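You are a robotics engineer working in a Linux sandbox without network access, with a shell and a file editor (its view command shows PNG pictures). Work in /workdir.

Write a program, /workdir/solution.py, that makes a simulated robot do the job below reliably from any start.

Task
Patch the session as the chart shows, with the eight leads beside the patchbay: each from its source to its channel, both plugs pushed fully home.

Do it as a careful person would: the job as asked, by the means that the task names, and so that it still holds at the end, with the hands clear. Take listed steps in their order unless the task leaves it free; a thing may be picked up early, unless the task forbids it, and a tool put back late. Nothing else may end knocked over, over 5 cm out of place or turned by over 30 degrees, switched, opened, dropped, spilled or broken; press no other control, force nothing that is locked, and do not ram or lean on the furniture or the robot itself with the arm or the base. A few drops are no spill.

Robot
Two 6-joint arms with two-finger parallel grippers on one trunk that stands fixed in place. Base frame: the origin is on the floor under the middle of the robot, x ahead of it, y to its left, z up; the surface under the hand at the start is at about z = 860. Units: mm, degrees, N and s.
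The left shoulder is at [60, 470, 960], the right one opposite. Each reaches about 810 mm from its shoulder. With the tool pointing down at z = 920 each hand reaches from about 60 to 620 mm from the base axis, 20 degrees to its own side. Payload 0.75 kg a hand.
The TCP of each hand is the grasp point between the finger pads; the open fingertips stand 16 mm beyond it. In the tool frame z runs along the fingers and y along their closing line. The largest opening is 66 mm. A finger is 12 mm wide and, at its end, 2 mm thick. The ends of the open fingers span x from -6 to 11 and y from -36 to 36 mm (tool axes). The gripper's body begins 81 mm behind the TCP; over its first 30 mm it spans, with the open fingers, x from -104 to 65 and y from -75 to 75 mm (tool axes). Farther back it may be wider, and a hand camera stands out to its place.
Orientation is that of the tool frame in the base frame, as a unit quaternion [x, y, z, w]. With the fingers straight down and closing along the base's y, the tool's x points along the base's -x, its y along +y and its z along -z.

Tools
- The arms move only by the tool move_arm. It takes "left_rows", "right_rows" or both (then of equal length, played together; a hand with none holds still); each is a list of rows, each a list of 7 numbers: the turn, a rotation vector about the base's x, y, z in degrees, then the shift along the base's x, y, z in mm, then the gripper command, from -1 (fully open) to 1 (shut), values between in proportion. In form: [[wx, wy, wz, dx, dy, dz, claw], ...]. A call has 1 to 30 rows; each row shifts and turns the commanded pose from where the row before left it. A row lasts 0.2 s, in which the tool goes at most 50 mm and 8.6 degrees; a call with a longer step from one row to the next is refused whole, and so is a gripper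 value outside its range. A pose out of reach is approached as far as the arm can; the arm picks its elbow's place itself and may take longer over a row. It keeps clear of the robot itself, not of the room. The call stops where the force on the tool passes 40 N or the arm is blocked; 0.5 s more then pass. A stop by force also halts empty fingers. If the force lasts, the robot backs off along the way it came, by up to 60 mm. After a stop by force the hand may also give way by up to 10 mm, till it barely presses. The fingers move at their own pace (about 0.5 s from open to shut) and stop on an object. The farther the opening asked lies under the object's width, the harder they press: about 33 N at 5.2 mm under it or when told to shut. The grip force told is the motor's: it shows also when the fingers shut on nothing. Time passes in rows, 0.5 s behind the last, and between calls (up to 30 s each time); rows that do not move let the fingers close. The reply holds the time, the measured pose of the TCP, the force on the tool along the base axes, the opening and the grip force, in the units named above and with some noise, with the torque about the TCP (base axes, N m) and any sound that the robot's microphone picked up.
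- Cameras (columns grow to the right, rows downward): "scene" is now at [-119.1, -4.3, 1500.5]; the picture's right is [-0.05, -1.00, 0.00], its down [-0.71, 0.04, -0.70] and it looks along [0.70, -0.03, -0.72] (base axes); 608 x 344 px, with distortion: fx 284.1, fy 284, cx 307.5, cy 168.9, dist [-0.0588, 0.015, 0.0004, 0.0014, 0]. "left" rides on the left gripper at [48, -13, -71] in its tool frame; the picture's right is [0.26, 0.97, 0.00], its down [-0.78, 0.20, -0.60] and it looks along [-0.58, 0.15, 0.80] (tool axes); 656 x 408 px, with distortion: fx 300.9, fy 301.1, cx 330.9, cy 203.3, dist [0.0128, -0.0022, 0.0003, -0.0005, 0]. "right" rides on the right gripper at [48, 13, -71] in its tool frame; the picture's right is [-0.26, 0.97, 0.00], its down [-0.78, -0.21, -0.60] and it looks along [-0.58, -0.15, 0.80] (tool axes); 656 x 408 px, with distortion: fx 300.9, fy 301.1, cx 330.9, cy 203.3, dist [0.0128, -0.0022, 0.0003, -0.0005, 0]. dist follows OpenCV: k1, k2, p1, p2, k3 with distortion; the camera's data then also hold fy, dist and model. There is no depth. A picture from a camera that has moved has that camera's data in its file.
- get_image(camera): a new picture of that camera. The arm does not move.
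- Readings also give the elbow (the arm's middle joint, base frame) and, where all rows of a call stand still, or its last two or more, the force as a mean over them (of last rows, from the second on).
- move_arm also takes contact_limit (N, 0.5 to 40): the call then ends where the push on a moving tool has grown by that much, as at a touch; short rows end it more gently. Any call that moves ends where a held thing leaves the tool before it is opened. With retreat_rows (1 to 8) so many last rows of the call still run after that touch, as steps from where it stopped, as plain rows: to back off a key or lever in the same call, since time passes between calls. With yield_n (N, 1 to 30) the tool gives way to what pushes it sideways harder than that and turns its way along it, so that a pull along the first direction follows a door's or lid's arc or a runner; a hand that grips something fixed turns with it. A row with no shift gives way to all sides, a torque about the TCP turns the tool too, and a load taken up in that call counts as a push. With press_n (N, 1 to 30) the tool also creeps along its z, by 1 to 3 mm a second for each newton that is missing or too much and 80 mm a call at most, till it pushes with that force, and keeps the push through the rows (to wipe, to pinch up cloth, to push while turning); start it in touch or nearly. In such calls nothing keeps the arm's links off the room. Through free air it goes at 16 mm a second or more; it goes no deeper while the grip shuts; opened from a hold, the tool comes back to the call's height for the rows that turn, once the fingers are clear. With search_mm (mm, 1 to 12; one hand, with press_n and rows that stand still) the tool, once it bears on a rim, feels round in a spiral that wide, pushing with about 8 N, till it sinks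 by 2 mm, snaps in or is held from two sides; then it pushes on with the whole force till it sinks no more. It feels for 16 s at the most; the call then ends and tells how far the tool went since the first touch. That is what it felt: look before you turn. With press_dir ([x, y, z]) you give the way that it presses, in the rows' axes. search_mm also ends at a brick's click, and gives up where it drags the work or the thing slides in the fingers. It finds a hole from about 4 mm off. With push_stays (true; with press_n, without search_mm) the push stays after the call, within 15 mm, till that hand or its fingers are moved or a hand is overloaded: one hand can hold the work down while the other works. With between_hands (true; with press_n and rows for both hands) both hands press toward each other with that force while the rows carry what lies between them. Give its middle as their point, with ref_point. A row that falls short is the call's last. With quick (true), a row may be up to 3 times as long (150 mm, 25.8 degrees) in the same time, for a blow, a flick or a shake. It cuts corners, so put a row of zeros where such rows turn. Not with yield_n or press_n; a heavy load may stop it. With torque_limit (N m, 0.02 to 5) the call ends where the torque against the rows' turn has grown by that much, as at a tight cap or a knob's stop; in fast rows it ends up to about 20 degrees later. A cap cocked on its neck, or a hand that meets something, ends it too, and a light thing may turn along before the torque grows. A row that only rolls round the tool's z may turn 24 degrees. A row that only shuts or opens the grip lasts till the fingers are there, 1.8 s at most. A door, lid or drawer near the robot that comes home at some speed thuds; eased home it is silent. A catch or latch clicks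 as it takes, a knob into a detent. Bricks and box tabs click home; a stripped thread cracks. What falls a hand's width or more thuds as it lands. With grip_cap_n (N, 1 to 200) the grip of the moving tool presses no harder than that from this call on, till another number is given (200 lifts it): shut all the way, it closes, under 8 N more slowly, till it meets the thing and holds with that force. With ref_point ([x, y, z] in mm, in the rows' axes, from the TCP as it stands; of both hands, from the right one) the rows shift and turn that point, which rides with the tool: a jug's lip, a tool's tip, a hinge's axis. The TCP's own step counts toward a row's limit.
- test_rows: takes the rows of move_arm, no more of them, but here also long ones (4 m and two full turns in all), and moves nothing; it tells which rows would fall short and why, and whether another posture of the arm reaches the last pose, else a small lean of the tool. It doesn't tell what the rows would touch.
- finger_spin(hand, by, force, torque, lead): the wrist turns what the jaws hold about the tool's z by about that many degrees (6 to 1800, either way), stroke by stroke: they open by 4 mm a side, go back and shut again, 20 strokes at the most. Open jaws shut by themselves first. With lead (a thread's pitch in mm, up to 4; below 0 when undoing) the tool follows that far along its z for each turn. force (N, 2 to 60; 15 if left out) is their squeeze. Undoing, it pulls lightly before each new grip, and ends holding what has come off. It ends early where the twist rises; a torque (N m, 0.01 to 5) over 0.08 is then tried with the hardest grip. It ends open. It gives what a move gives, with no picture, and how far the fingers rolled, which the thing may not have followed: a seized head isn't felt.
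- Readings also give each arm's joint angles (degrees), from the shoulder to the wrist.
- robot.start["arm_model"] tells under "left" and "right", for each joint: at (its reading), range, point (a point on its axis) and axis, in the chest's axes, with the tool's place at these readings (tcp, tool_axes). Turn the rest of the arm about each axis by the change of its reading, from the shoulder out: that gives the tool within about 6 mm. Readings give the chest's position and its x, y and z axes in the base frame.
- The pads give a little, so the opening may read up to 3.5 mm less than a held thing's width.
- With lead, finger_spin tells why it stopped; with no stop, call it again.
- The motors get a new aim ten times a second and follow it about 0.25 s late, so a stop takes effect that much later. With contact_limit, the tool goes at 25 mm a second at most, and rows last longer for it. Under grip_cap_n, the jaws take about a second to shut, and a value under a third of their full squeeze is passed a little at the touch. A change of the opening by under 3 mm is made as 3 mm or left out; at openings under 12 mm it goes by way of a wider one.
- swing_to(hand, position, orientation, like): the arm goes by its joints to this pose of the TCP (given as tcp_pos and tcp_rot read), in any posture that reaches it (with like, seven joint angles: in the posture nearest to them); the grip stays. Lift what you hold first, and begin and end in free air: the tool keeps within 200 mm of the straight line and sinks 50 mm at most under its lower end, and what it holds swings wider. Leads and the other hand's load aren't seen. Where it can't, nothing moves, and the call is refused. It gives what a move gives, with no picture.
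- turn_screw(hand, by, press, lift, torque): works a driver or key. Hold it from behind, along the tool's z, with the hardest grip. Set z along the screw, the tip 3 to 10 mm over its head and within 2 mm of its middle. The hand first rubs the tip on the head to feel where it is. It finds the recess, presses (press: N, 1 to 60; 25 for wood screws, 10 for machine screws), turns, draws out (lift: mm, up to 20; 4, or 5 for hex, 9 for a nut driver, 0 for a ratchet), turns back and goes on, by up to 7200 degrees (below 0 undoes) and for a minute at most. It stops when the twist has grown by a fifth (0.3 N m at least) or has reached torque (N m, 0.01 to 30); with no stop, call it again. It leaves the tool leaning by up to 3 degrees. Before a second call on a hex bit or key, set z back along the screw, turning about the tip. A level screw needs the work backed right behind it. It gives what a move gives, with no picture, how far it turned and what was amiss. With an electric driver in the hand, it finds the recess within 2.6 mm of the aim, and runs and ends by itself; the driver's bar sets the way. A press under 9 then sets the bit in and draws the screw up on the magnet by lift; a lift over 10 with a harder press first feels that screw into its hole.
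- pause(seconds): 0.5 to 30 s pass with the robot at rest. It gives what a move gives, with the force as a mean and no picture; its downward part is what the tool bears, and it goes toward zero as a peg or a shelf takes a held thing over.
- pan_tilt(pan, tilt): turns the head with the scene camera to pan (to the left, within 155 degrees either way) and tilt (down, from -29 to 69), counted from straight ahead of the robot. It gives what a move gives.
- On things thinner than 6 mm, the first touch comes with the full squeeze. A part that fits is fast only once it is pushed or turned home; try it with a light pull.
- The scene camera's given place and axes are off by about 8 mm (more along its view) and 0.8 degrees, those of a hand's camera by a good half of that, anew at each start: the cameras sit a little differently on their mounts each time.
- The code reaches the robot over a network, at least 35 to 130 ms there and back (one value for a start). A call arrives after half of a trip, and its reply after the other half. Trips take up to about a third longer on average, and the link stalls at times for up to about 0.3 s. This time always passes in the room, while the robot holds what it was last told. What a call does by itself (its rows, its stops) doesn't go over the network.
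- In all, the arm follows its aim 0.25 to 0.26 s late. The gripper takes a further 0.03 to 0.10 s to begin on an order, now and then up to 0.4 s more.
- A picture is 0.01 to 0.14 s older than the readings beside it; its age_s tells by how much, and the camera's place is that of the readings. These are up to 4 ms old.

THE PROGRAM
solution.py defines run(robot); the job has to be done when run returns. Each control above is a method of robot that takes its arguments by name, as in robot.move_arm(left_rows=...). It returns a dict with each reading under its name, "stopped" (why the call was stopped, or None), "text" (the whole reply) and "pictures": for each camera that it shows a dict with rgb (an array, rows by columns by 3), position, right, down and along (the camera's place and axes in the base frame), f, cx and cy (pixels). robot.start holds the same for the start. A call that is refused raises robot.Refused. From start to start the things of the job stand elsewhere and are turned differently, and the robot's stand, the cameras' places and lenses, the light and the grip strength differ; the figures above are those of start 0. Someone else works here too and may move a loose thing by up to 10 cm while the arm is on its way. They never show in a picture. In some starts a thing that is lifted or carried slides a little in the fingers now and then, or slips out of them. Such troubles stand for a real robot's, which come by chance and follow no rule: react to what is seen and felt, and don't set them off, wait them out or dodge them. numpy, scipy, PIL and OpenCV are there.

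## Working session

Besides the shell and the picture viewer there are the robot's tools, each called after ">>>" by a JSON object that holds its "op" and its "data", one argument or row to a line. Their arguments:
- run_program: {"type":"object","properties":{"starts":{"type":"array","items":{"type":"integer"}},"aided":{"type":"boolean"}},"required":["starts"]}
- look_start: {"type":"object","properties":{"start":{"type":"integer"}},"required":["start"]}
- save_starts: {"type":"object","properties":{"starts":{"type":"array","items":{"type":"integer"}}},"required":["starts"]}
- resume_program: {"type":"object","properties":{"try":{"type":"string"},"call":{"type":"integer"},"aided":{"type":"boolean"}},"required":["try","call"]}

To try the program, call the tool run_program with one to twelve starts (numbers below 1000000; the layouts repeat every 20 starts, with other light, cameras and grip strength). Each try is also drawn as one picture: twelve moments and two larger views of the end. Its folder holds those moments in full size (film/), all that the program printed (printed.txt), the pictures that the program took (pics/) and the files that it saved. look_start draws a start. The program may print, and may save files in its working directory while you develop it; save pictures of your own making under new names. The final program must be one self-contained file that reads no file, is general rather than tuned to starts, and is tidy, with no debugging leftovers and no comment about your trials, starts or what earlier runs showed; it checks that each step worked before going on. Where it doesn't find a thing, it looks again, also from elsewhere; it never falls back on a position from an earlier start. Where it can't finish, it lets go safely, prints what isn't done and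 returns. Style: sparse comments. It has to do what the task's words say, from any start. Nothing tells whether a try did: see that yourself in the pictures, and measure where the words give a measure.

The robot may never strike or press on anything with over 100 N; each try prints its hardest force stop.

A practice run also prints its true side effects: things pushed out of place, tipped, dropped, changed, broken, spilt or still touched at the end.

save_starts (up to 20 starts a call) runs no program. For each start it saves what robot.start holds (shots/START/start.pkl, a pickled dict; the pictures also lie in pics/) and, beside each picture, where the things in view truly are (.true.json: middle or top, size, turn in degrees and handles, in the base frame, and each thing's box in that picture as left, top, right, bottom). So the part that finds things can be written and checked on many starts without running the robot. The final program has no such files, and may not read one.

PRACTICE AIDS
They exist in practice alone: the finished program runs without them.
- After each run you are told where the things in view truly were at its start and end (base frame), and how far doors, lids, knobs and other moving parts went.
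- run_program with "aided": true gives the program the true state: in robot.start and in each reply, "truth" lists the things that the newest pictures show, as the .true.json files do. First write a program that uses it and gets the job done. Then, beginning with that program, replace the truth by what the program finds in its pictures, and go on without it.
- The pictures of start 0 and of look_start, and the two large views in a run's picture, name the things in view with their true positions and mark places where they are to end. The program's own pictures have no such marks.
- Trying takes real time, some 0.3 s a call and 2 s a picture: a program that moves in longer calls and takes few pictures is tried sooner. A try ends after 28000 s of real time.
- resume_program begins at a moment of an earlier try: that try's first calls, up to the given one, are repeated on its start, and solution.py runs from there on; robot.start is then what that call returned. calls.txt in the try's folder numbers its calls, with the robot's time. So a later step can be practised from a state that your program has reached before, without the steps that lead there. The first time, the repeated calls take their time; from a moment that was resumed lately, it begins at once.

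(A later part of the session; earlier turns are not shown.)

```bash
cd /workdir; cat src/p3_see.py; cat src/p1_bay.py | head -60
```

```text
def mount_shift(views, gap):
    """How far the camera truly sits from its given place, from views of the open fingers in the tool's frame."""
    view, pixels = views[0], []
    image = np.log(np.max([v.rgb.max(2) for v in views], 0).astype(np.float32) + 20)
    corners = np.array([[11.0, -gap / 2, 16.0], [11.0, gap / 2, 16.0]])
    cells = np.stack(np.meshgrid(np.arange(-18, 19), np.arange(-18, 19)), -1)
    for corner, side in zip(corners, (-1, 1)):
        at, *rays = view.project(corner + np.array([[0, 0, 0], [-11, 0, 0], [19, side * 16, -61]]))
        wedge = np.ones(cells.shape[:2], np.float32)
        for edge, other in (rays, rays[::-1]):
            normal = unit([at[1] - edge[1], edge[0] - at[0]])
            wedge *= np.clip(0.5 + cells @ normal * np.sign(normal @ (other - at)) / 2, 0, 1)
        u, v = np.round(at).astype(int)
        place, match = peak(cv2.matchTemplate(image[v - 78:v + 79, u - 78:u + 79], -wedge, cv2.TM_CCOEFF_NORMED))
        if match < 0.75:
            return None
        pixels.append(np.array([u, v]) + place[::-1] - 60)
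    fit = least_squares(lambda shift: (view.project(corners - shift) - pixels).ravel(), np.zeros(3))
    return fit.x if np.linalg.norm(fit.fun) < 6 and np.linalg.norm(fit.x) < 25 else None


def white_of(view):
    """The colour cast of a camera, from the brightest of the nearly grey pixels."""
    grey = np.abs(view.chroma).max(2) < 0.35
    light = view.logs.mean(2)
    return np.median(view.chroma[grey & (light >= np.percentile(light[grey], 90))], 0)


# Log ratios red/green and blue/green of each lead's colour, less those of white.
TINTS = {"red": (1.0, -0.12), "orange": (0.59, -0.88), "yellow": (0.16, -1.15), "green": (-0.62, -0.47),
         "blue": (-0.35, 0.58), "purple": (0.41, 0.7), "pink": (0.52, 0.16), "white": (0.0, 0.0)}
# A plug, measured from the middle of its coloured body toward its tip.
TIP, COLLAR, BODY, BOOT = 50.0, 20.3, 14.0, -24.0
SHAFT_RADIUS, RADIUS, BOOT_RADII = 3.0, 7.0, (4.3, 2.8)
Plug = namedtuple("Plug", "middle axis quality", defaults=[1.0])


def tip_of(plug):
    return plug.middle + plug.axis * TIP


def likeness(view, colour):
    """How much each pixel looks like this lead, from 0 to 1."""
    tint = np.float32(TINTS[colour])
    if colour == "white":
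        return np.exp(-(view.chroma ** 2).sum(2) / 0.06) * np.clip((view.logs.mean(2) - 4.0) / 0.7, 0, 1)
    strength = np.clip(view.chroma @ tint / (tint @ tint), 0.85, 1.2 if colour == "pink" else 1.8)
    miss = ((view.chroma - strength[..., None] * tint) ** 2).sum(2)
    return np.exp(-miss / (0.075 * strength ** 2)) * np.clip((view.logs.max(2) - 3.0) / 0.5, 0, 1)


def edge_field(view, blur):
    """Per pixel, a vector of twice the angle of the gradient; its length is 1 on the crest of a clear edge."""
    image = cv2.GaussianBlur(np.dstack([view.logs.mean(2), view.chroma]), (0, 0), blur)
    dx, dy = (cv2.Scharr(image, -1, *order, scale=(blur + 0.8) / 13) for order in ((1, 0), (0, 1)))
    field = np.dstack([(dx * dx - dy * dy).sum(2), (2 * dx * dy).sum(2)])
    crest = cv2.dilate(np.linalg.norm(field, axis=2), np.ones((2 * round(blur) + 3,) * 2))
    return field / (crest + 0.15 ** 2)[..., None]


def plug_outline(from_behind, held):
    """Spots on a plug's edges (along it, across the sight, toward the eye), the way they run, and their weights."""
    def sides(weight, count, first, last):
        return [((along, k * radius, 0), (last[0] - first[0], k * (last[1] - first[1]), 0), weight / count / 2)
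                for along, radius in np.linspace(first, last, count) for k in (-1, 1)]

    def arc(weight, along, radius, angles, near=1):
        return [((along, k * radius * np.sin(a), near * radius * np.cos(a)), (0, k * np.cos(a), -near * np.sin(a)),
                 weight / len(angles) / 2) for a in angles for k in (-1, 1)]

    near = 1 if from_behind else -1
    edges = sides(2.0, 7, (COLLAR + 7, SHAFT_RADIUS), (TIP - 3, SHAFT_RADIUS))
    edges += sides(0.6, 2, (BODY + 2, RADIUS), (COLLAR - 1.5, RADIUS))
    edges += sides(0.8 if held else 2.5, 6, (3 - BODY, RADIUS), (BODY - 2, RADIUS))
    edges += sides(0.8, 3, (BOOT + 1, BOOT_RADII[1] + 0.15), (BOOT + 6, BOOT_RADII[1] + 0.9))
    edges += arc(0.8, TIP + 0.2, 0.8, (0.3,), near) + arc(0.8, COLLAR, RADIUS, (0.65, 0.95), near)
    edges += arc(1.5, BODY, RADIUS, (0.15, 0.5, 0.85)) + arc(0.8, -BODY, RADIUS, (0.75, 1.05), -near)
    edges += arc(1.0, -BODY, BOOT_RADII[0] if from_behind else RADIUS, (0.1, 0.35))
    edges += arc(0.5, BOOT, BOOT_RADII[1], (0.3,))
    spots, ways, weights = (np.float32(part) for part in zip(*edges))
    return np.vstack([spots, spots + 0.5 * unit(ways)]).astype(np.float32), weights / weights.sum()


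class PlugMatcher:
    """Scores poses of a plug of one colour against a view. A pose is the middle followed by the axis."""

    def __init__(self, view, colour, held=False):
        self.view, self.colour, self.held = view, colour, held
        self.like, self.light = likeness(view, colour), view.logs.max(2)
        self.fields = {blur: edge_field(view, blur) for blur in (2.0, 0.7)}
        self.outlines = np.array([plug_outline(behind, held)[0] for behind in (False, True)])
        self.weights = plug_outline(True, held)[1]

    def pixels(self, poses, spots):
        sight, axis = poses[:, :3] - self.view.place, unit(poses[:, 3:])
        side, camera = unit(np.cross(axis, sight)), self.view.axes @ self.view.lens.T
        frames = np.stack([axis, side, np.cross(axis, side)], 1) @ camera
        rays = np.float32(spots) @ np.float32(frames) + np.float32(sight @ camera)[:, None]
        return rays[..., :2] / np.maximum(rays[..., 2:], 1)

    def mean(self, image, poses, alongs, acrosses, radius):
        spots = [(s, a, np.sqrt(max(radius ** 2 - a * a, 0))) for s in alongs for a in acrosses]
        return cv2.remap(image, self.pixels(poses, spots), None, cv2.INTER_LINEAR).mean(1)

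    def areas(self, poses):
        """How well the coloured body and the black boot fit, up to 1."""
        length = np.linspace(-11, 11, 5)
        body = self.mean(self.like, poses, length, (-4.5, 0, 4.5), RADIUS)
        around = self.mean(self.like, poses, length, (-9.5, 9.5), 0) + 0.4 * self.mean(self.like, poses, (-20,), (0,), 3.3)
        if self.colour != "white":
            around += 0.4 * self.mean(self.like, poses, (17.5, 30), (-2, 2), 5)
        darker = (self.mean(self.light, poses, (-8, 8, 17), (-3, 3), RADIUS)
                  - self.mean(self.light, poses, (-19, -22), (0,), 3.3))
        return body * (0.6 + 0.4 * np.clip(darker / 0.7, -1, 1)) - 0.5 * around

    def edges(self, poses, blur=0.7):
        """How well the edges fit, up to 1."""
        behind = np.sum((poses[:, :3] - self.view.place) * poses[:, 3:], 1) > 0
        spots, ahead = np.split(self.pixels(poses, self.outlines[behind.astype(int)]), 2, 1)
        u, v = np.moveaxis(ahead - spots, 2, 0)
        field = cv2.remap(self.fields[blur], np.ascontiguousarray(spots), None, cv2.INTER_LINEAR)
        return (field[..., 0] * (v * v - u * u) - field[..., 1] * 2 * u * v) / (u * u + v * v + 1e-6) @ self.weights

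    def fit(self, poses, cost):
        """The best plug found by differential evolution from these poses on; `cost` rates a pose's unlikeliness."""
        random = np.random.default_rng(0)
        scores = self.areas(poses) - cost(poses)
        poses = poses[np.argsort(-scores)[:200]]
        for blur, rounds in ((2.0, 14), (0.7, 22)):
            def rate(poses):
                return self.edges(poses, blur) + 0.5 * self.areas(poses) - cost(poses)

            scores = rate(poses)
            for _ in range(rounds):
                best = poses[np.argsort(-scores)[random.integers(0, 25, len(poses))]]
                first, second = poses[random.integers(0, len(poses), (2, len(poses)))]
                step = random.uniform(0.1, 0.7, (len(poses), 1))
                trials = poses + random.uniform(0, 1.2, step.shape) * (best - poses) + step * (first - second)
                trials += random.normal(0, blur, poses.shape) * [0.08, 0.08, 0.08, 0.003, 0.003, 0.003]
                trials[:, 3:] = unit(trials[:, 3:])
                rated = rate(trials)
                poses, scores = np.where((rated > scores)[:, None], trials, poses), np.maximum(rated, scores)
        best = poses[[np.argmax(scores)]]
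        shaft = 0 if self.colour == "white" else self.mean(self.like, best, (28, 34, 40, 46), (-1, 1), SHAFT_RADIUS)
        quality = self.edges(best) * np.clip(self.areas(best) / 0.4, 0, 1) * np.clip(1.2 - shaft, 0, 1)
        return Plug(best[0, :3], best[0, 3:], float(quality[0]))


def floor_at(points):
    return np.where(np.all(np.abs(np.asarray(points)[..., :2]) <= BAY_HALF, -1), 0.0, -BAY_HEIGHT)


def height_over_floor(poses):
    """How far the lowest point of each plug is above the desk or the panel."""
    level = np.sqrt(np.clip(1 - poses[:, 5] ** 2, 0, 1))
    points = [(poses[:, :3] + along * poses[:, 3:], radius) for along, radius in
              ((TIP - 1, SHAFT_RADIUS), (COLLAR, RADIUS), (-BODY, RADIUS))]
    return np.min([point[:, 2] - radius * level - floor_at(point) for point, radius in points], 0)


def settled(plug, ray):
    """The plug slid along the line of sight onto the desk or the panel, if it is that close to lying there."""
    axis = unit(plug.axis * [1, 1, 0]) if abs(plug.axis[2]) < 0.08 else plug.axis
    height = height_over_floor(np.r_[plug.middle, axis][None])[0]
    if not -10 < height < 3 or ray[2] > -0.4:
        return plug
    return Plug(plug.middle - ray * height / ray[2], axis, plug.quality)


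def loose_plugs(view, colour, around, within):
    """The plugs of a colour that a view shows within some distance of a point, best first."""
    def cost(poses):
        height = height_over_floor(poses)
        return 0.02 * np.clip(-2 - height, 0, 50) + 0.006 * np.clip(np.abs(height), 0, 12) + 0.3 * np.clip(poses[:, 5] - 0.05, 0, 0.4)

    matcher, random, plugs = PlugMatcher(view, colour), np.random.default_rng(0), []
    solid = cv2.GaussianBlur(cv2.erode(matcher.like, np.ones((7, 7))), (0, 0), 4)
    spots = np.argwhere((solid == cv2.dilate(solid, np.ones((15, 15)))) & (solid > 0.1))
    for row, column in sorted(spots, key=lambda spot: -solid[tuple(spot)])[:30]:
        ray = view.ray((column, row))
        points = view.place + np.arange(55, 500, 2.0)[:, None] * ray
        above = np.logical_and.accumulate(points[:, 2] > floor_at(points) + 1)
        points = points[above & (points[:, 2] < 90) & (np.linalg.norm((points - around)[:, :2], axis=1) < within)]
        if not len(points) or any(np.linalg.norm(np.cross(plug.middle - view.place, ray)) < 13 for plug in plugs):
            continue
        middles = points[-1 - (len(points) * random.random(3000) ** 3).astype(int)] + random.normal(0, 3, (3000, 3))
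        axes = unit(random.normal(0, 1, (3000, 3)) * [1, 1, 0.5])
        poses = np.c_[middles, axes]
        if np.max(matcher.areas(poses) - cost(poses)) > 0.3:
            plug = matcher.fit(poses, cost)
            if plug.quality > 0.25 and all(np.linalg.norm(plug.middle - other.middle) > 10 for other in plugs):
                plugs.append(settled(plug, ray))
    return sorted(plugs, key=lambda plug: -plug.quality)


def standing_plug(view, colour, socket):
    """The plug that stands in a jack, at any depth."""
    def cost(poses):
        foot = poses[:, :3] + poses[:, 3:] * poses[:, 2:3] - socket
        return (0.02 * (np.sum(foot[:, :2] ** 2, 1) / 1.0 ** 2 + np.sum(poses[:, 3:5] ** 2, 1) / 0.05 ** 2)
                + 0.1 * np.clip(COLLAR - 2 - poses[:, 2], 0, None))

    random = np.random.default_rng(0)
    axes = unit(random.normal(0, 0.04, (1500, 3)) - UP)
    middles = socket - axes * random.uniform(COLLAR - 2, TIP, (1500, 1)) + random.normal(0, 1, (1500, 3))
    return PlugMatcher(view, colour).fit(np.c_[middles, axes], cost)


def hand_angle(plug):
    return float(np.degrees(np.arctan2(plug.axis[0], plug.axis[2])))


def held_plug(view, colour, expected, slide, swing):
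    """The plug between the fingers, from a view in the tool's frame. It is expected within `slide` mm and `swing` degrees."""
    def cost(poses):
        moved = np.linalg.norm(poses[:, :3] - expected.middle, axis=1) / slide
        turned = np.degrees(np.linalg.norm(poses[:, 3:] - expected.axis, axis=1)) / swing
        return 0.02 * ((poses[:, 1] / 0.7) ** 2 + (poses[:, 4] / 0.03) ** 2) + 0.04 * np.log1p(moved ** 2 + turned ** 2)

    random = np.random.default_rng(0)
    angles = np.radians(hand_angle(expected) + random.normal(0, 2 * swing + 5, 4000))
    middles = expected.middle * [1, 0, 1] + random.normal(0, 1, (4000, 3)) * [slide + 3, 0.4, slide + 3]
    return PlugMatcher(view, colour, held=True).fit(np.c_[middles, np.sin(angles), 0 * angles, np.cos(angles)], cost)


def cord_beside(view, socket, colours):
    """A cord that lies on the panel close to a jack: how clearly it shows, the way to it and its distance.

    One that hangs in the air looks too wide to count."""
    best = (0.0, EX, 0.0)
    for colour in colours:
        like = likeness(view, colour)
        for way in (about_z(angle) @ EX for angle in range(0, 180, 10)):
            points = grid(socket + UP * 2, way, np.cross(UP, way), 13, 12, 0.5)
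            radius, along = np.linalg.norm((points - socket)[..., :2], axis=2), np.abs(np.arange(-24, 25)) / 2
            counts = view.shows(view.project(points)) & (radius > 9 if colour == "white" else along <= 6)
            across = (view.sample(like, points) * counts).sum(1) / np.maximum(counts.sum(1), 10)
            flanks = np.maximum(np.maximum(across[:-16], across[16:]), across[1:-15] + across[15:-1] - 0.5)
            ridge = np.convolve(across, np.ones(5) / 5, "same")[8:-8] - flanks
            offset = (np.argmax(ridge) - 18) / 2
            if ridge.max() > best[0]:
                best = (float(ridge.max()), way * (1 if offset >= 0 else -1), abs(offset))
    return best

# The patchbay, in its own frame: origin amid the jacks on the panel, x to the back, y to the left.
PITCH, ROW, BAY_HALF, BAY_HEIGHT = 38.0, 30.0, np.array([70.0, 175.0]), 50.0
LABEL_ROWS, LABEL_HALF, NUT_TOP = ((45.85, 63.15), (-64.55, -44.75)), 18.0, 0.3
EX, EY = np.array([1.0, 0.0, 0.0]), np.array([0.0, 1.0, 0.0])


def jack(row, number):
    return np.array([ROW if row == "source" else -ROW, (4.5 - number) * PITCH, NUT_TOP])


def panel_drawing(points, soft):
    """Brightness of the panel at these points, with edges blurred over `soft` mm."""
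    x, y = points[..., 0], points[..., 1]

    def inside(depth):
        return np.clip(0.5 + depth / soft, 0, 1)

    across = (y + 4 * PITCH) % PITCH - PITCH / 2
    in_row = inside(4 * PITCH - np.abs(y))
    label = sum(inside(x - low) * inside(high - x) for low, high in LABEL_ROWS) * inside(LABEL_HALF - np.abs(across))
    along = np.abs(x) - ROW
    hexagon = np.maximum(np.abs(across), 0.5 * np.abs(across) + 0.866 * np.abs(along))
    nut = inside(7.0 - hexagon) * inside(np.hypot(along, across) - 3.8)
    return ((label + 0.6 * nut) * in_row).astype(np.float32)


def panel_marks():
    """Points of the panel that can be matched, each with the half size of its patch."""
    marks = [(jack(row, n), 9.5, 9.5) for row in ("source", "channel") for n in range(1, 9)]
    for low, high in LABEL_ROWS:
        for k in range(-4, 5):
            marks += [(np.array([x, k * PITCH, 0.0]), 4.0, 5.0) for x in (low, high)]
    return marks


def find_bay(view, middle=(380.0, 0.0, 910.0), yaws=range(-20, 21, 2), reach=(231, 375)):
    """Origin and heading of the patchbay in a distant view, with the quality of the match."""
    step, best = 3.0, (None, 0.0, -1.0)
    drawing = panel_drawing(grid([0, 0, 0], EX, EY, 69, 165, step), 6.0)
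    for yaw in yaws:
        axes = about_z(yaw)
        points = grid(middle, axes[:, 0], axes[:, 1], 69 + reach[0], 165 + reach[1], step)
        score = cv2.matchTemplate(view.sample(view.rgb.min(2).astype(np.float32), points), drawing, cv2.TM_CCOEFF_NORMED)
        place, quality = peak(score)
        if quality > best[2]:
            offset = (place - (np.array(score.shape) - 1) / 2) * step
            best = (middle + axes[:, :2] @ offset, float(yaw), quality)
    return best


def match_marks(view, grey, reach, step):
    """Correlation map of each mark that the view shows, over shifts of up to `reach` mm."""
    maps = []
    for point, half_x, half_y in panel_marks():
        sight = point - view.place
        distance = np.linalg.norm(sight)
        corners = point + np.array([[a * half_x, b * half_y, 0] for a in (-1, 1) for b in (-1, 1)])
        if not view.shows(view.project(corners)).all() or -sight[2] < 0.25 * distance:
            continue
```

```bash
cd /workdir; cat e.py; cat dev.py; cat d_tail.py; cat lg.sh sm.sh
```

```text
def exp(job):
    Dev.most=10; Dev.until=1050
    job.work()
    for hand in job.hands.values(): job.rest(hand)
    job.scene(); print([c for c in CHART if not job.done(c)], Dev.troubles)
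def run(robot): dev_run(robot,exp)
import glob, json, pickle, time, sys
exec(''.join(open(f).read() for f in sorted(glob.glob('/workdir/src/p*.py'))))
def note(*a): pass
np.set_printoptions(precision=2, suppress=True, linewidth=200)
def load(png):
    j=json.load(open(png[:-4]+'.json')); j['rgb']=cv2.imread(png)[...,::-1].copy(); return j
def start(s): return pickle.load(open(f'/workdir/shots/{s}/start.pkl','rb'))
def logpics(run):
    out=[]
    for e in pickle.load(open(f'/workdir/runs/{run}/log.pkl','rb')):
        if 'img' in e:
            e['pic']['rgb']=cv2.imread(f'/workdir/runs/{run}/'+e['img'])[...,::-1].copy(); out.append(e)
    return out
def tile(ims,cols,path='v/a.png'):
    H=max(i.shape[0] for i in ims); W=max(i.shape[1] for i in ims)
    ims=[np.pad(i,((0,H-i.shape[0]),(0,W-i.shape[1]),(0,0))) for i in ims]
    while len(ims)%cols: ims.append(ims[0]*0)
    cv2.imwrite(path,np.vstack([np.hstack(ims[i:i+cols]) for i in range(0,len(ims),cols)])[...,::-1])
def dot(im,u,c=(0,255,0),r=2): cv2.circle(im,(int(round(u[0]*16)),int(round(u[1]*16))),int(r*16),c,1,cv2.LINE_AA,4)
def draw_plug(im,v,m,a,k=1,c=(0,255,0),off=(0,0)):
    spots=plug_outline((m-v.place)@a>0,False)[0]; M=PlugMatcher.__new__(PlugMatcher); M.view=v
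    for u in M.pixels(np.r_[m,a][None],spots[:len(spots)//2])[0]: dot(im,(u-off+.5)*k-.5,c,0.6)
def crop_plug(v,p,text='',size=(130,170),k=2,gamma=.7):
    u=np.round(v.project(p.middle+p.axis*12)); off=u-np.array(size)//2
    im=cv2.warpAffine(v.rgb,np.array([[k,0,(-off[0]+.5)*k-.5],[0,k,(-off[1]+.5)*k-.5]]),(int(size[0]*k),int(size[1]*k)),flags=cv2.INTER_CUBIC)
    im=(255*(im/255.)**gamma).astype(np.uint8); draw_plug(im,v,p.middle,p.axis,k,off=off); cv2.putText(im,text,(2,13),0,.45,(255,255,255),1); return im
def recs(run):
    R=pickle.load(open(f'/workdir/runs/{run}/recs.pkl','rb'))
    for r in R:
        def view(r=r):
            return View(dict(r['pic'],rgb=cv2.imread(f'/workdir/runs/{run}/'+r['file'])[...,::-1].copy()),r.get('white',(.09,-.1))).at(r['place'],r['axes'])
        r['view']=view
    return R
import os, pickle, time, traceback
np.set_printoptions(precision=1, suppress=True, linewidth=220)
class Dev:
    troubles=0; most=99; until=1e9; log=None; calls=[]; n=0; robot=None; recs=[]; last=None; truth=None; job=None; clock=0; t0=time.time()
def dlog(*a):
    if Dev.log is None: Dev.log=open('log.txt','w'); os.makedirs('im',exist_ok=True)
    print(f'[{Dev.n} {Dev.clock:.0f}]',*[round(float(x),2) if isinstance(x,float) else x for x in a],file=Dev.log,flush=True)
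class Spy:
    def __init__(s,robot): s._r=robot; s.start=robot.start; s.Refused=robot.Refused
    def __getattr__(s,k):
        f=getattr(s._r,k)
        def call(**kw):
            r=f(**kw); Dev.n+=1; Dev.clock=r.get('clock',Dev.clock)
            if Dev.clock>Dev.until: raise RuntimeError('out of time')
            Dev.calls.append((Dev.n,k,kw,{a:b for a,b in r.items() if a not in('pictures','text')}))
            if k=='get_image':
                c=kw['camera']; p=r['pictures'][c]; Dev.last=f'im/{Dev.n:04d}_{c[0]}.png'
                cv2.imwrite(Dev.last,p['rgb'][...,::-1]); T=r.get('truth'); Dev.truth=T['things'] if isinstance(T,dict) else T
            elif k=='move_arm':
                h='left' if 'left_rows' in kw else 'right'
                dlog('mv',h[0],len(kw[h+'_rows']),{a:b for a,b in kw.items() if 'rows' not in a and a!='press_dir'} or '',np.array(r[h+'_tcp_pos']),'F',np.array(r[h+'_contact_force']),'gap',r[h+'_finger_gap'],r[h+'_grip_force'],r['stopped'] or '',r.get('heard') or '',r.get(f'the {h} tool went since the first touch') or '')
            return r
        return call
def rec(kind,view,**kw):
    Dev.recs.append(dict(kind=kind,file=Dev.last,pic={k:v for k,v in view.picture.items() if k!='rgb'},place=view.place,axes=view.axes,white=Dev.job.hands[1 if Dev.last[-5]=='l' else -1].white,truth=Dev.truth,**kw))
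def note(kind,*a):
    if kind=='log':
        dlog(*a)
        if a[0]=='TROUBLE':
            Dev.troubles+=1
            if Dev.troubles>=Dev.most: raise RuntimeError('enough troubles')
    elif kind=='path':
        h,path=a
        if Dev.job:
            c=[Dev.job.clearance(*h.pose(q),h.gap) for q in path]
            if min(c)<3: dlog('   tight',np.array(c).round())
    elif kind=='look':
        h,prior,view,reach,fit=a
        if fit: dlog('   look',h.name[0],h.pose()[0],'marks',fit[2:],'reach',reach,'moved',view.place-prior.place)
        rec('look',view,pose=h.pose(),hand=h.name,prior=(prior.place,prior.axes),seated=dict(Dev.job.seated))
    elif kind=='plugs':
        view,c,P=a
        if P: dlog('   plugs',c,[(p.middle.round(),round(heading(p.axis)),round(np.degrees(np.arcsin(p.axis[2]))),round(float(p.quality),2)) for p in P])
    elif kind=='held':
        h,view,c,p=a; place,axes=h.pose()
        dlog('   held',p.middle,'angle',hand_angle(p),'side',float(np.degrees(p.axis[1])),'q',float(p.quality),'tip',place+axes@(p.middle+p.axis*TIP),[((h.frame()[1].T@(t['centre']-h.frame()[0])).round().astype(int).tolist(),t['tilt']) for t in Dev.truth or [] if t['name']==c+' patch plug'])
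        rec('held',view,colour=c,pose=(place,axes),plug=tuple(p),hand=h.name)
    elif kind=='standing':
        view,c,key,p=a; o,F,_=Dev.job.hands[1 if Dev.last[-5]=='l' else -1].frame(); T=[t for t in Dev.truth or [] if t['name']==c+' patch plug']
        t=min(T,key=lambda t:np.linalg.norm(t['centre']-(o+F@jack(*key)))) if T else None
        dlog('   standing',c,key,p.middle-jack(*key)-UP*COLLAR,np.degrees(p.axis[:2]),'q',float(p.quality),t and (t['centre'],t['tilt']))
        rec('standing',view,colour=c,key=key,plug=tuple(p))
    elif kind=='tip':
        h,c,key=a; p,A=h.pose(); H=h.held or gripped(GRIP_ANGLE,BEYOND); o,F,_=h.frame(); T=[t for t in Dev.truth or [] if t['name']==c+' patch plug']
        t=min(T,key=lambda t:np.linalg.norm(t['centre']-(o+F@p))) if T else None
        dlog('T',key,'tip',p+A@tip_of(H)-jack(*key),'lean',np.degrees((A@H.axis)[:2]),t and (t['centre'],t['tilt']))
    elif kind=='point':
        job=Dev.job; state=dict(job.__dict__,robot=None,hands={k:dict(h.__dict__,robot=None,chain=None,mount=(h.mount.place,h.mount.axes)) for k,h in job.hands.items()})
        def plain(x):
            if isinstance(x,Plug): return ('Plug',)+tuple(x)
            if isinstance(x,dict): return {k:plain(v) for k,v in x.items()}
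            if isinstance(x,list): return [plain(v) for v in x]
            return x
        pickle.dump((Dev.n,plain(state)),open(f'ck_{Dev.n:04d}.pkl','wb')); dlog('== point',*a); pickle.dump(Dev.recs,open('recs.pkl','wb'))
def dev_job(robot,resume=None):
    spy=Spy(robot)
    if resume:
        folder=resume.rsplit('/',1)[0]
        spy.start=pickle.load(open(f'/workdir/runs/{folder}/start.pkl','rb'))
    pickle.dump(dict(spy.start),open('start.pkl','wb'))
    job=Dev.job=Job(spy)
    if resume:
        def full(x):
            if isinstance(x,tuple) and x and isinstance(x[0],str) and x[0]=='Plug': return Plug(*x[1:])
            if isinstance(x,dict): return {k:full(v) for k,v in x.items()}
            if isinstance(x,list): return [full(v) for v in x]
            return x
        Dev.n,state=pickle.load(open(f'/workdir/runs/{resume}.pkl','rb')); state=full(state)
        for k,h in job.hands.items(): h.__dict__.update({a:b for a,b in state['hands'][k].items() if a not in('robot','chain','mount')})
        job.__dict__.update({a:b for a,b in state.items() if a not in('robot','hands')})
    return job
def dev_run(robot,f,resume=None):
    try: f(dev_job(robot,resume))
    except Exception: dlog(traceback.format_exc()); print(traceback.format_exc()[-600:])
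    finally: pickle.dump(Dev.recs,open('recs.pkl','wb')); pickle.dump(Dev.calls,open('calls.pkl','wb')); dlog('real',time.time()-Dev.t0)
#!/bin/bash
# lg.sh run [from call] [to call] : compact log
awk -v a=${2:-0} -v b=${3:-99999} '{n=substr($1,2)+0; if (n>=a && n<=b) print}' runs/$1/log.txt | grep -v "${X:-look\|refit}" | sed 's/array(//g; s/  */ /g; s/(right hand)//; s/(left hand)//; s/(the readings.*//; s/grip_cap_n/cap/; s/channel/C/g; s/source/S/g' | tr -d "'" | cut -c1-${W:-170}
#!/bin/bash
# sm.sh run : troubles, snags and finished leads
awk '/TROUBLE|SNAG|CAUGHT|order|unsure|real/ {print} /== point/ { if ($5!=c) {print $1,$2,"LEAD",$5; c=$5} last=$0 } END {print last}' runs/$1/log.txt | tr -d "'" | sed 's/  */ /g; s/TROUBLE/!/' | cut -c1-${W:-230} | paste -sd' ' | fold -w 4000
```

```bash
cd /workdir; for s in 21 22 28 33; do ./sm.sh 017_start$s; echo; done; X="look\|refit\|tight" W=150 ./lg.sh 017_start28 85 110; cat mg.py
```

```text
[21 33] order (red, orange, yellow, purple, blue, white, green, pink) {1: s1s2s3s4s5s6c1c2c3c4c5c6c7, -1: s1s2s3s4s5s6s7s8c1c2c3c4c5c6c7c8} [21 33] LEAD start [29 44] LEAD red [54 80] ! the fingers missed the plug [64 93] ! the fingers missed the plug [74 108] ! the fingers missed the plug [84 120] ! the fingers missed the plug [94 133] ! the fingers missed the plug [115 166] ! the patchbay has moved [183 262] LEAD orange [279 386] LEAD yellow [305 420] ! something lies under the plug [332 518] ! no plug of the lead can be gripped [337 529] ! a plug cant be gripped where it lies [341 533] ! a plug cant be gripped where it lies  self.patch_all(order)  note("log", "!", trouble) #DEV [341 533] real 3163.99 [339 531] == point yellow {s1: re0, c3: re0, s5: or0, c7: or0}

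[21 34] order (blue, red, orange, yellow, purple, white, green, pink) {1: s1s2s3s4s5s6s7s8c1c2c3c4c5c6c7c8, -1: s4s5s6s7s8c3c4c5c6c7c8} [21 34] LEAD start [29 46] LEAD blue [123 169] LEAD red [190 255] LEAD orange [254 340] LEAD yellow [308 415] ! something lies under the plug [362 470] ! the plug doesnt go home [386 493] ! something lies under the plug [456 600] LEAD purple [529 702] ! something lies under the plug [582 756] ! the plug doesnt go home [608 780] ! something lies under the plug [699 904] ! the plug doesnt go home [733 938] ! something lies under the plug [791 1002] ! the plug doesnt go home  self.patch_all(order) [822 1052] real 7422.22 [821 1047] == point purple {c1: bl0, s2: bl0, s1: re0, c3: re0, s5: or0, c7: or0, s3: ye0, c5: ye0, c8: pu0}

[21 34] order (blue, green, red, orange, yellow, purple, white, pink) {1: s1s2s3s4s5c1c2c3c4c5c6c7, -1: s5s6s7s8c4c5c6c7c8} [21 34] LEAD start [31 48] LEAD blue [106 138] ! something lies under the plug [167 196] LEAD green [241 286] ! something lies under the plug [313 382] ! the fingers missed the plug [426 521] ! the arm was stopped [429 523] LEAD red [504 617] LEAD orange [561 693] LEAD yellow [619 771] ! something lies under the plug [646 798] LEAD purple [736 913] ! a plug is not where it was [738 915] LEAD white [828 1038] ! the plug doesnt go home [835 1042] ! a place is out of reach  self.patch_all(order) [847 1051] real 7036.73 [838 1045] == point white {c1: bl0, s2: bl0, c2: gr0, s4: gr0, s1: re0, c3: re0, s5: or0, c7: or0, s3: ye0, c5: ye0, c8: pu0, s7: pu0, s6: wh0}

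[21 34] order (orange, yellow, red, purple, blue, white, green, pink) {1: s1s2s3s4c1c2c3c4c5, -1: s1s2s3s4s5s6s7s8c1c2c3c4c5c6c7c8} [21 34] LEAD start [29 46] LEAD orange [133 180] ! something lies under the plug [190 238] LEAD yellow [222 276] ! something lies under the plug [285 373] ! the arm was stopped [327 436] LEAD red [379 513] LEAD purple [475 637] LEAD blue [548 735] LEAD white [632 856] LEAD green [676 922] ! the plug has to be gripped anew [771 1042] ! the plug doesnt go home  self.patch_all(order) [777 1050] real 7074.88 [743 1014] == point green {c7: or0, s5: or0, s3: ye0, c5: ye0, s1: re0, c3: re0, s7: pu0, c8: pu0, c1: bl0, s2: bl0, s6: wh0, c4: wh0, s4: gr0, c2: gr3}

[85 119] held [ 3.7 0.3 11.1] angle 29.21 side -0.02 q 0.55 tip [-31.7 126.8 29.8] [([-26, -56, 24], 2), ([-27, 127, 67], 1)]
[85 119] now wound -49.95
[86 121] mv l 3 [413.9 165.3 983. ] F [ 7.8 -8.8 0.5] gap 12.4 33.5 
[87 121] T (C, 1) tip [-1.5 3.3 9.4] lean [0. 0.4] ([418.0, 165.0, 956.0], 2)
[87 121] cords [(0.0, -50, 4.0), (0.01, 30, 6.5)]
[88 122] mv l 1 [414.9 164.4 976.5] F [ 1.3 -2.5 4.3] gap 12.4 33.0 
[89 122] T (C, 1) tip [-0.8 1.7 2.8] lean [-0. -0.3] ([419.0, 164.0, 950.0], 2)
[90 123] mv l 1 [415.4 163.5 975.5] F [-8. 5.7 -1.8] gap 12.4 33.6 
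[91 123] T (C, 1) tip [-0.2 1. 1.8] lean [-0.1 -0. ] ([420.0, 163.0, 949.0], 2)
[92 125] mv l 2 [416.5 161.9 966.8] F [ 0.3 -1.9 5. ] gap 12.4 33.2 
[93 125] T (C, 1) tip [ 0.9 -0.5 -7. ] lean [ 0.1 -0. ] ([421.0, 162.0, 940.0], 1)
[94 126] mv l 3 [416.2 161.8 955.2] F [ 2.2 -1.4 9.7] gap 12.4 32.8 
[94 126] T (C, 1) tip [ 1.2 -0.1 -18.5] lean [0.1 0.4] ([421.0, 162.0, 940.0], 1)
[95 128] mv l 6 [416.9 161.9 947.8] F [ 4.1 -5.7 16.1] gap 12.4 32.7 
[96 128] standing blue (C, 1) [-2. 1.8 7.2] [ 4. -2.1] q 0.27 ([421.0, 162.0, 922.0], 0)
[96 128] pushed [ 1. -0.8 4.1] 16 [0. 0. 0.] False 8.32
[97 130] mv l 5 [416.5 161.2 945.4] F [ 4.4 -6.7 26.3] gap 12.4 33.5 
[98 130] standing blue (C, 1) [ 0.3 -0.3 2.3] [-0.3 0.9] q 0.3 ([421.0, 162.0, 919.0], 1)
[98 130] pushed [ 0.8 -0.9 1.6] 23 [-0.7 0.5 0. ] False 3.43
[99 132] mv l 5 [416.3 162.2 944.5] F [-2. -0.9 22.1] gap 12.4 32.8 
[100 132] standing blue (C, 1) [0.1 0.3 2.3] [0.8 1.1] q 0.29 ([420.0, 162.0, 919.0], 1)
[100 132] pushed [ 0.7 -0.6 0.9] 26 [-1.2 1.2 0. ] False 3.38
[101 134] mv l 5 [416.2 162.1 943.4] F [ 8.4 -11. 28.8] gap 12.4 32.8 
[102 134] standing blue (C, 1) [0.2 0.1 2.2] [0.6 0.6] q 0.29 ([420.0, 162.0, 919.0], 1)
[102 134] pushed [ 0.5 -0.4 -0.2] 30 [-1.7 1.6 0. ] False 3.32
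[103 135] mv l 5 [415.5 162.4 941.4] F [ 4. -7.3 25.6] gap 12.4 32.8 
[104 135] standing blue (C, 1) [-0.3 0.6 2.5] [1.6 0.5] q 0.3 ([420.0, 162.0, 919.0], 1)
[104 135] pushed [ 0.2 -0.1 -2.2] 32 [-2.1 1.9 0. ] False 3.59
[105 137] mv l 2 [415.4 162.5 941.9] F [ 0.7 -3.4 -8.7] gap 12.4 33.1 
[105 137] picked at [1.4 0.1 6.2]
[106 138] mv l 2 [409. 164.5 954.6] F [ -2.6 -1. -15.9] gap 12.4 33.2 
[106 138] TROUBLE something lies under the plug
[107 138] mv l 1 {cap: 200} [418.3 164.3 981.1] F [ 0.4 -1.2 -5.6] gap 12.4 33.3 
[108 139] mv l 2 [ 418.3 164.5 1001.1] F [-0.3 -0.7 -6.4] gap 12.4 33.5 
[109 139] bay [441.9 25.4 910. ] 0.0 0.81 0.81
[109 139] == point blue {c6: bl17}
[109 139] route [((C, 6), (S, 2)), ((C, 1), (C, 1))]
[109 139] wound -47.11 -76.62 0.43 swing 30.0
[110 141] mv l 5 [413.5 160. 990.8] F [-1. 2.4 2.2] gap 12.4 33.7 
import sys, cv2, numpy as np
# usage: mg.py out cols scale files...
out,cols,sc=sys.argv[1],int(sys.argv[2]),float(sys.argv[3])
ims=[]
for f in sys.argv[4:]:
    im=cv2.imread(f)
    c=np.zeros((408,656,3),np.uint8); 
    if im.shape[0]>408 or im.shape[1]>656:
        k=min(408/im.shape[0],656/im.shape[1]); im=cv2.resize(im,None,fx=k,fy=k,interpolation=cv2.INTER_AREA)
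    c[:im.shape[0],:im.shape[1]]=im[:408,:656]
    c=cv2.resize(c,None,fx=sc,fy=sc,interpolation=cv2.INTER_CUBIC if sc>1 else cv2.INTER_AREA)
    cv2.putText(c,f.split('/')[-1][:-4],(5,c.shape[0]-8),0,0.55,(0,255,255),2)
    ims.append(c)
while len(ims)%cols: ims.append(np.zeros_like(ims[0]))
cv2.imwrite(out,np.vstack([np.hstack(ims[i:i+cols]) for i in range(0,len(ims),cols)]))
```

```bash
cd /workdir; ls runs/017_start28/im | sed -n 20,62p | paste -sd' '; d=runs/017_start28/im; python3 mg.py v/a.png 3 0.9 $d/0083_* $d/0085_* $d/0087_* $d/0091_* $d/0098_* $d/0104_* $d/0109_* $d/011[1-5]_* 2>&1 | tail -1
```

```text
0043_r.png 0049_r.png 0051_r.png 0053_r.png 0060_r.png 0064_r.png 0066_r.png 0068_r.png 0070_r.png 0072_r.png 0079_l.png 0085_l.png 0087_l.png 0089_l.png 0091_l.png 0093_l.png 0096_l.png 0098_l.png 0100_l.png 0102_l.png 0104_l.png 0109_s.png 0111_l.png 0113_l.png 0115_l.png 0117_l.png 0120_l.png 0122_l.png 0124_l.png 0126_l.png 0128_l.png 0133_l.png 0139_l.png 0141_l.png 0143_l.png 0145_l.png 0147_l.png 0150_l.png 0152_l.png 0157_l.png 0159_s.png 0162_r.png 0167_r.png
AttributeError: 'NoneType' object has no attribute 'shape'
```

```bash
cd /workdir; d=runs/017_start28/im; python3 mg.py v/a.png 3 0.9 $d/0079_* $d/0085_* $d/0087_* $d/0091_* $d/0098_* $d/0104_* $d/0111_* $d/0113_* $d/0120_* $d/0128_* $d/0133_* $d/0157_*
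```

```text
(no output)
```

View /workdir/v/a.png

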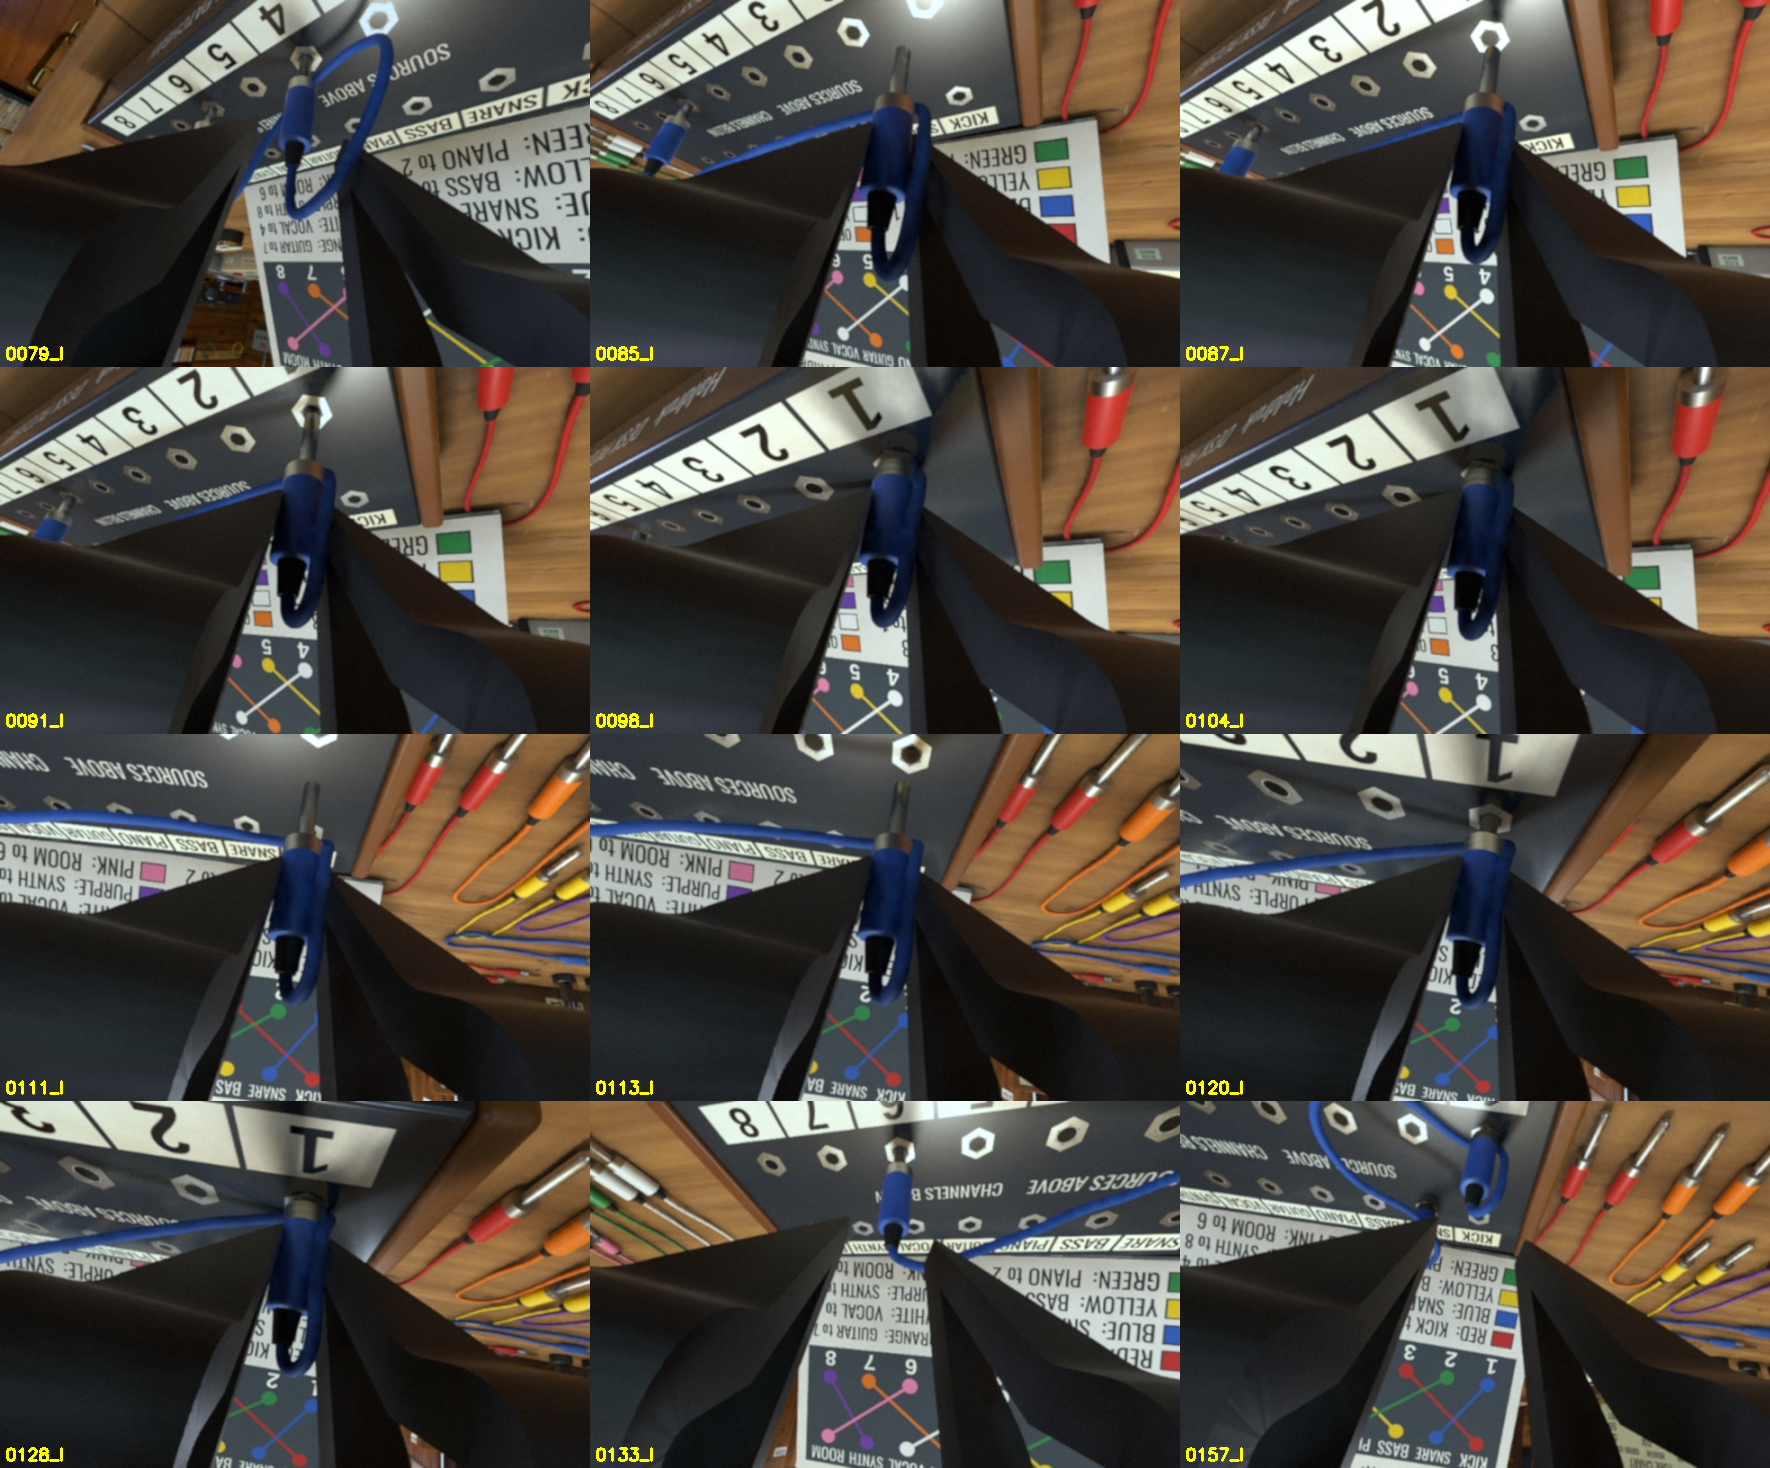

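```bash
cd /workdir; cat > vw.sh <<'E'
#!/bin/bash
# vw.sh run from to [step] [cols] [scale]: montage of hand pictures
d=runs/$1/im; f=$(ls $d | awk -v a=$2 -v b=$3 -v s=${4:-1} '{n=substr($1,1,4)+0; if(n>=a&&n<=b&&$1!~/_s/){ if(k++%s==0) print "'$d'/"$1}}'); python3 mg.py v/a.png ${5:-4} ${6:-0.68} $f
E
chmod +x vw.sh; X="look\|refit\|tight\|mv \|standing" W=130 ./lg.sh 017_start28 205 275; ./vw.sh 017_start28 210 262 2
```

```text
[206 250] T (C, 4) tip [-0.7 -0.5 -8.3] lean [ 0. -0.2] ([412.0, 49.0, 940.0], 4)
[207 252] T (C, 4) tip [ 0.8 0.5 -14.1] lean [0.6 0.1] ([412.0, 49.0, 940.0], 4)
[210 256] == point green {c1: bl0, s2: bl0, c6: gr12, c4: gr16}
[217 264] picked at [ 6.1 -0.9 8.3]
[218 265] wound -41.14 -65.95 1.25 swing 20.0
[220 267] held [ 5.4 0.3 11.3] angle 29.43 side -0.0 q 0.56 tip [-30. 93.7 29.7] [([-26, 93, 67], 1), ([-24, -56, 20], 1)]
[220 267] now wound -66.55
[222 269] T (C, 2) tip [0.8 0.6 8. ] lean [-0.2 0.1] ([414.0, 127.0, 955.0], 1)
[222 269] cords [(0.01, -10, 3.5), (0.01, -180, 9.0)]
[224 270] T (C, 2) tip [-0.5 2.1 1.3] lean [-0.1 0.1] ([413.0, 128.0, 948.0], 1)
[226 271] T (C, 2) tip [-0.9 0.6 3.2] lean [-0.3 -0.1] ([412.0, 127.0, 950.0], 1)
[228 272] T (C, 2) tip [ 1. -0.3 -5.3] lean [ 0.3 -0.5] ([413.0, 127.0, 942.0], 1)
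[229 274] T (C, 2) tip [ 0.3 0.3 -16.6] lean [ 0.2 -0.1] ([413.0, 127.0, 942.0], 1)
[231 276] pushed [ 0.7 -0. 8.1] 16 [0. 0. 0.] False 9.66
[233 278] pushed [ 0.8 -0.2 1.5] 23 [-0.5 0. 0. ] False 3.22
[235 280] pushed [ 0.5 -0.2 1.2] 27 [-1.1 0.1 0. ] False 2.63
[237 281] pushed [ 0.5 -0.2 1.1] 30 [-1.4 0.2 0. ] False 2.71
[239 283] pushed [ 0.6 -0.1 1. ] 32 [-1.8 0.3 0. ] False 2.64
[240 285] picked at [ 5.5 0.3 10.4]
[241 286] TROUBLE something lies under the plug
[244 287] bay [436.5 30.5 910. ] 2.0 0.79 0.65
[251 299] bay [436.4 30.5 910. ] 2.0 0.83
[254 301] mount [-1.9 0.7 7.1]
[258 309] plugs red [([ 33., 227., -43.]), 178, 0, 0.6)]
[258 309] plugs yellow [([132., 333., -43.]), -176, 0, 0.48), ([128., 368., -43.]), -174, 0, 0.48)]
[258 309] plugs orange [([ 29., 307., -43.]), -169, 0, 0.57), ([ 35., 273., -43.]), -169, 0, 0.46)]
[258 309] plugs purple [([ 84., 410., -43.]), 174, 0, 0.59), ([ 89., 444., -43.]), 173, 0, 0.52)]
[260 314] plugs purple [([ 89., 449., -43.]), 173, 0, 0.56), ([ 85., 414., -43.]), 173, 0, 0.59)]
[263 319] mount [ 3.3 -4.4 -2.2]
[267 327] plugs white [([ 0., -310., -40.]), -173, -1, 0.61), ([ 4., -342., -43.]), -175, 0, 0.58)]
[269 332] plugs pink [([ 79., -530., -43.]), 155, 0, 0.53)]
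[269 332] == point green {c1: bl0, s2: bl0, c6: gr12}
```

View /workdir/v/a.png

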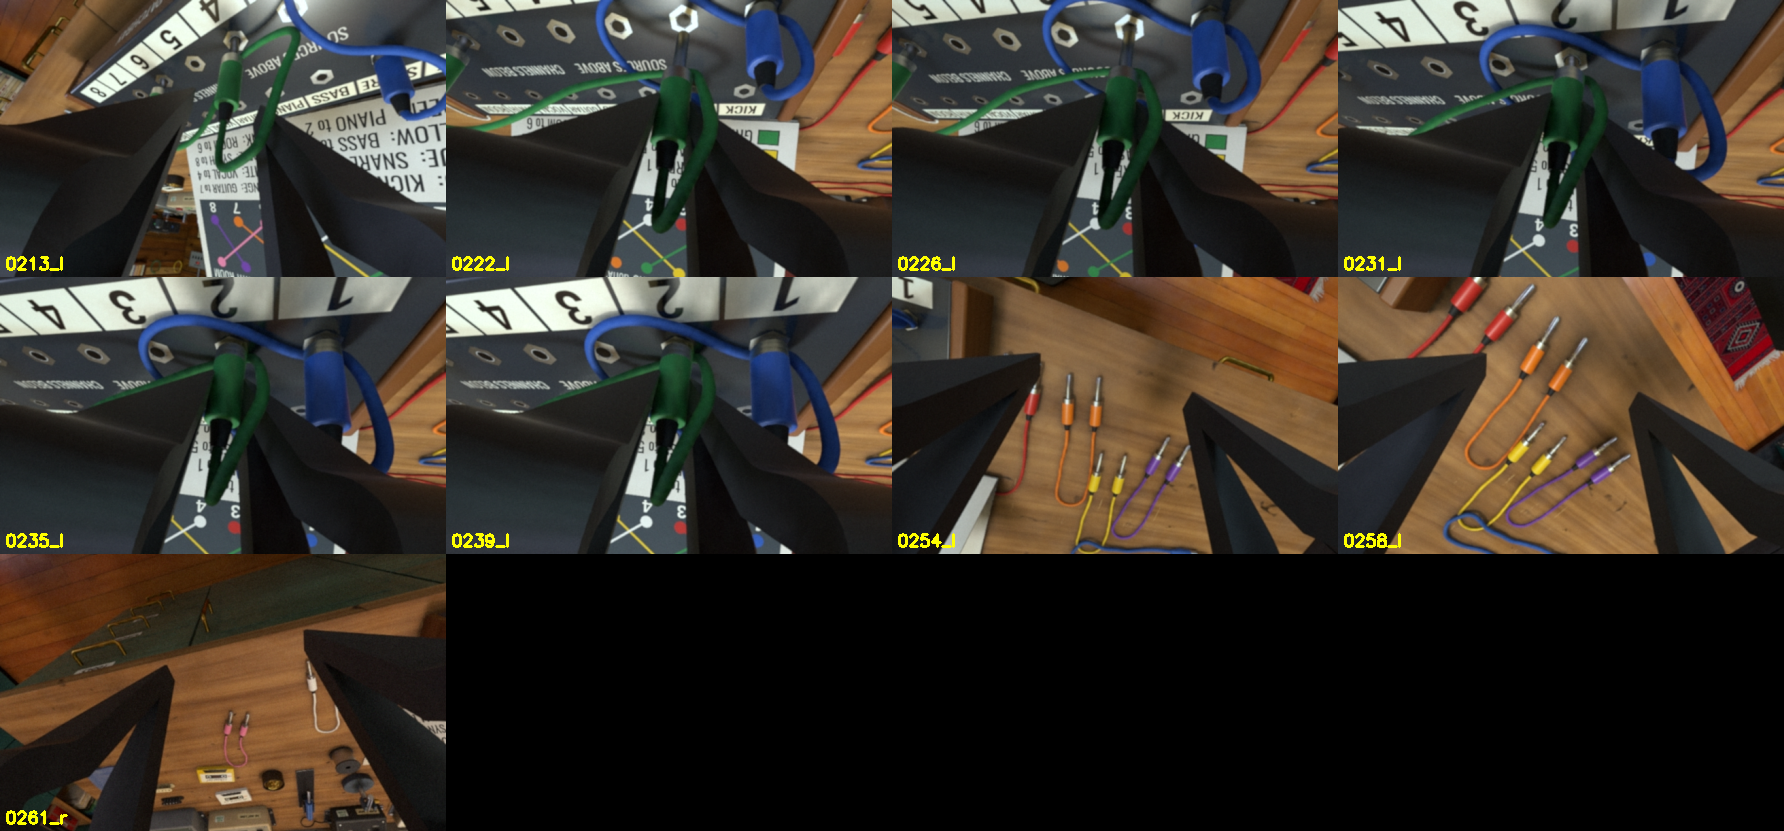

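```bash
cd /workdir; pk(){ ls runs/$1/im | awk -v a=$2 -v b=$3 '{n=substr($1,1,4)+0; if(n>=a&&n<=b&&$1!~/_s/) print "runs/'$1'/im/"$1}'; }; sel(){ pk $1 $2 $3 | awk '{a[NR]=$0} END{print a[1]; print a[2]; print a[int(NR/2)]; print a[NR]}'; }; python3 mg.py v/a.png 4 0.72 $(sel 017_start28 594 619) $(sel 017_start33 108 133) $(sel 017_start33 198 222) $(sel 017_start21 284 305) $(sel 017_start22 503 529)
```

```text
(no output)
```

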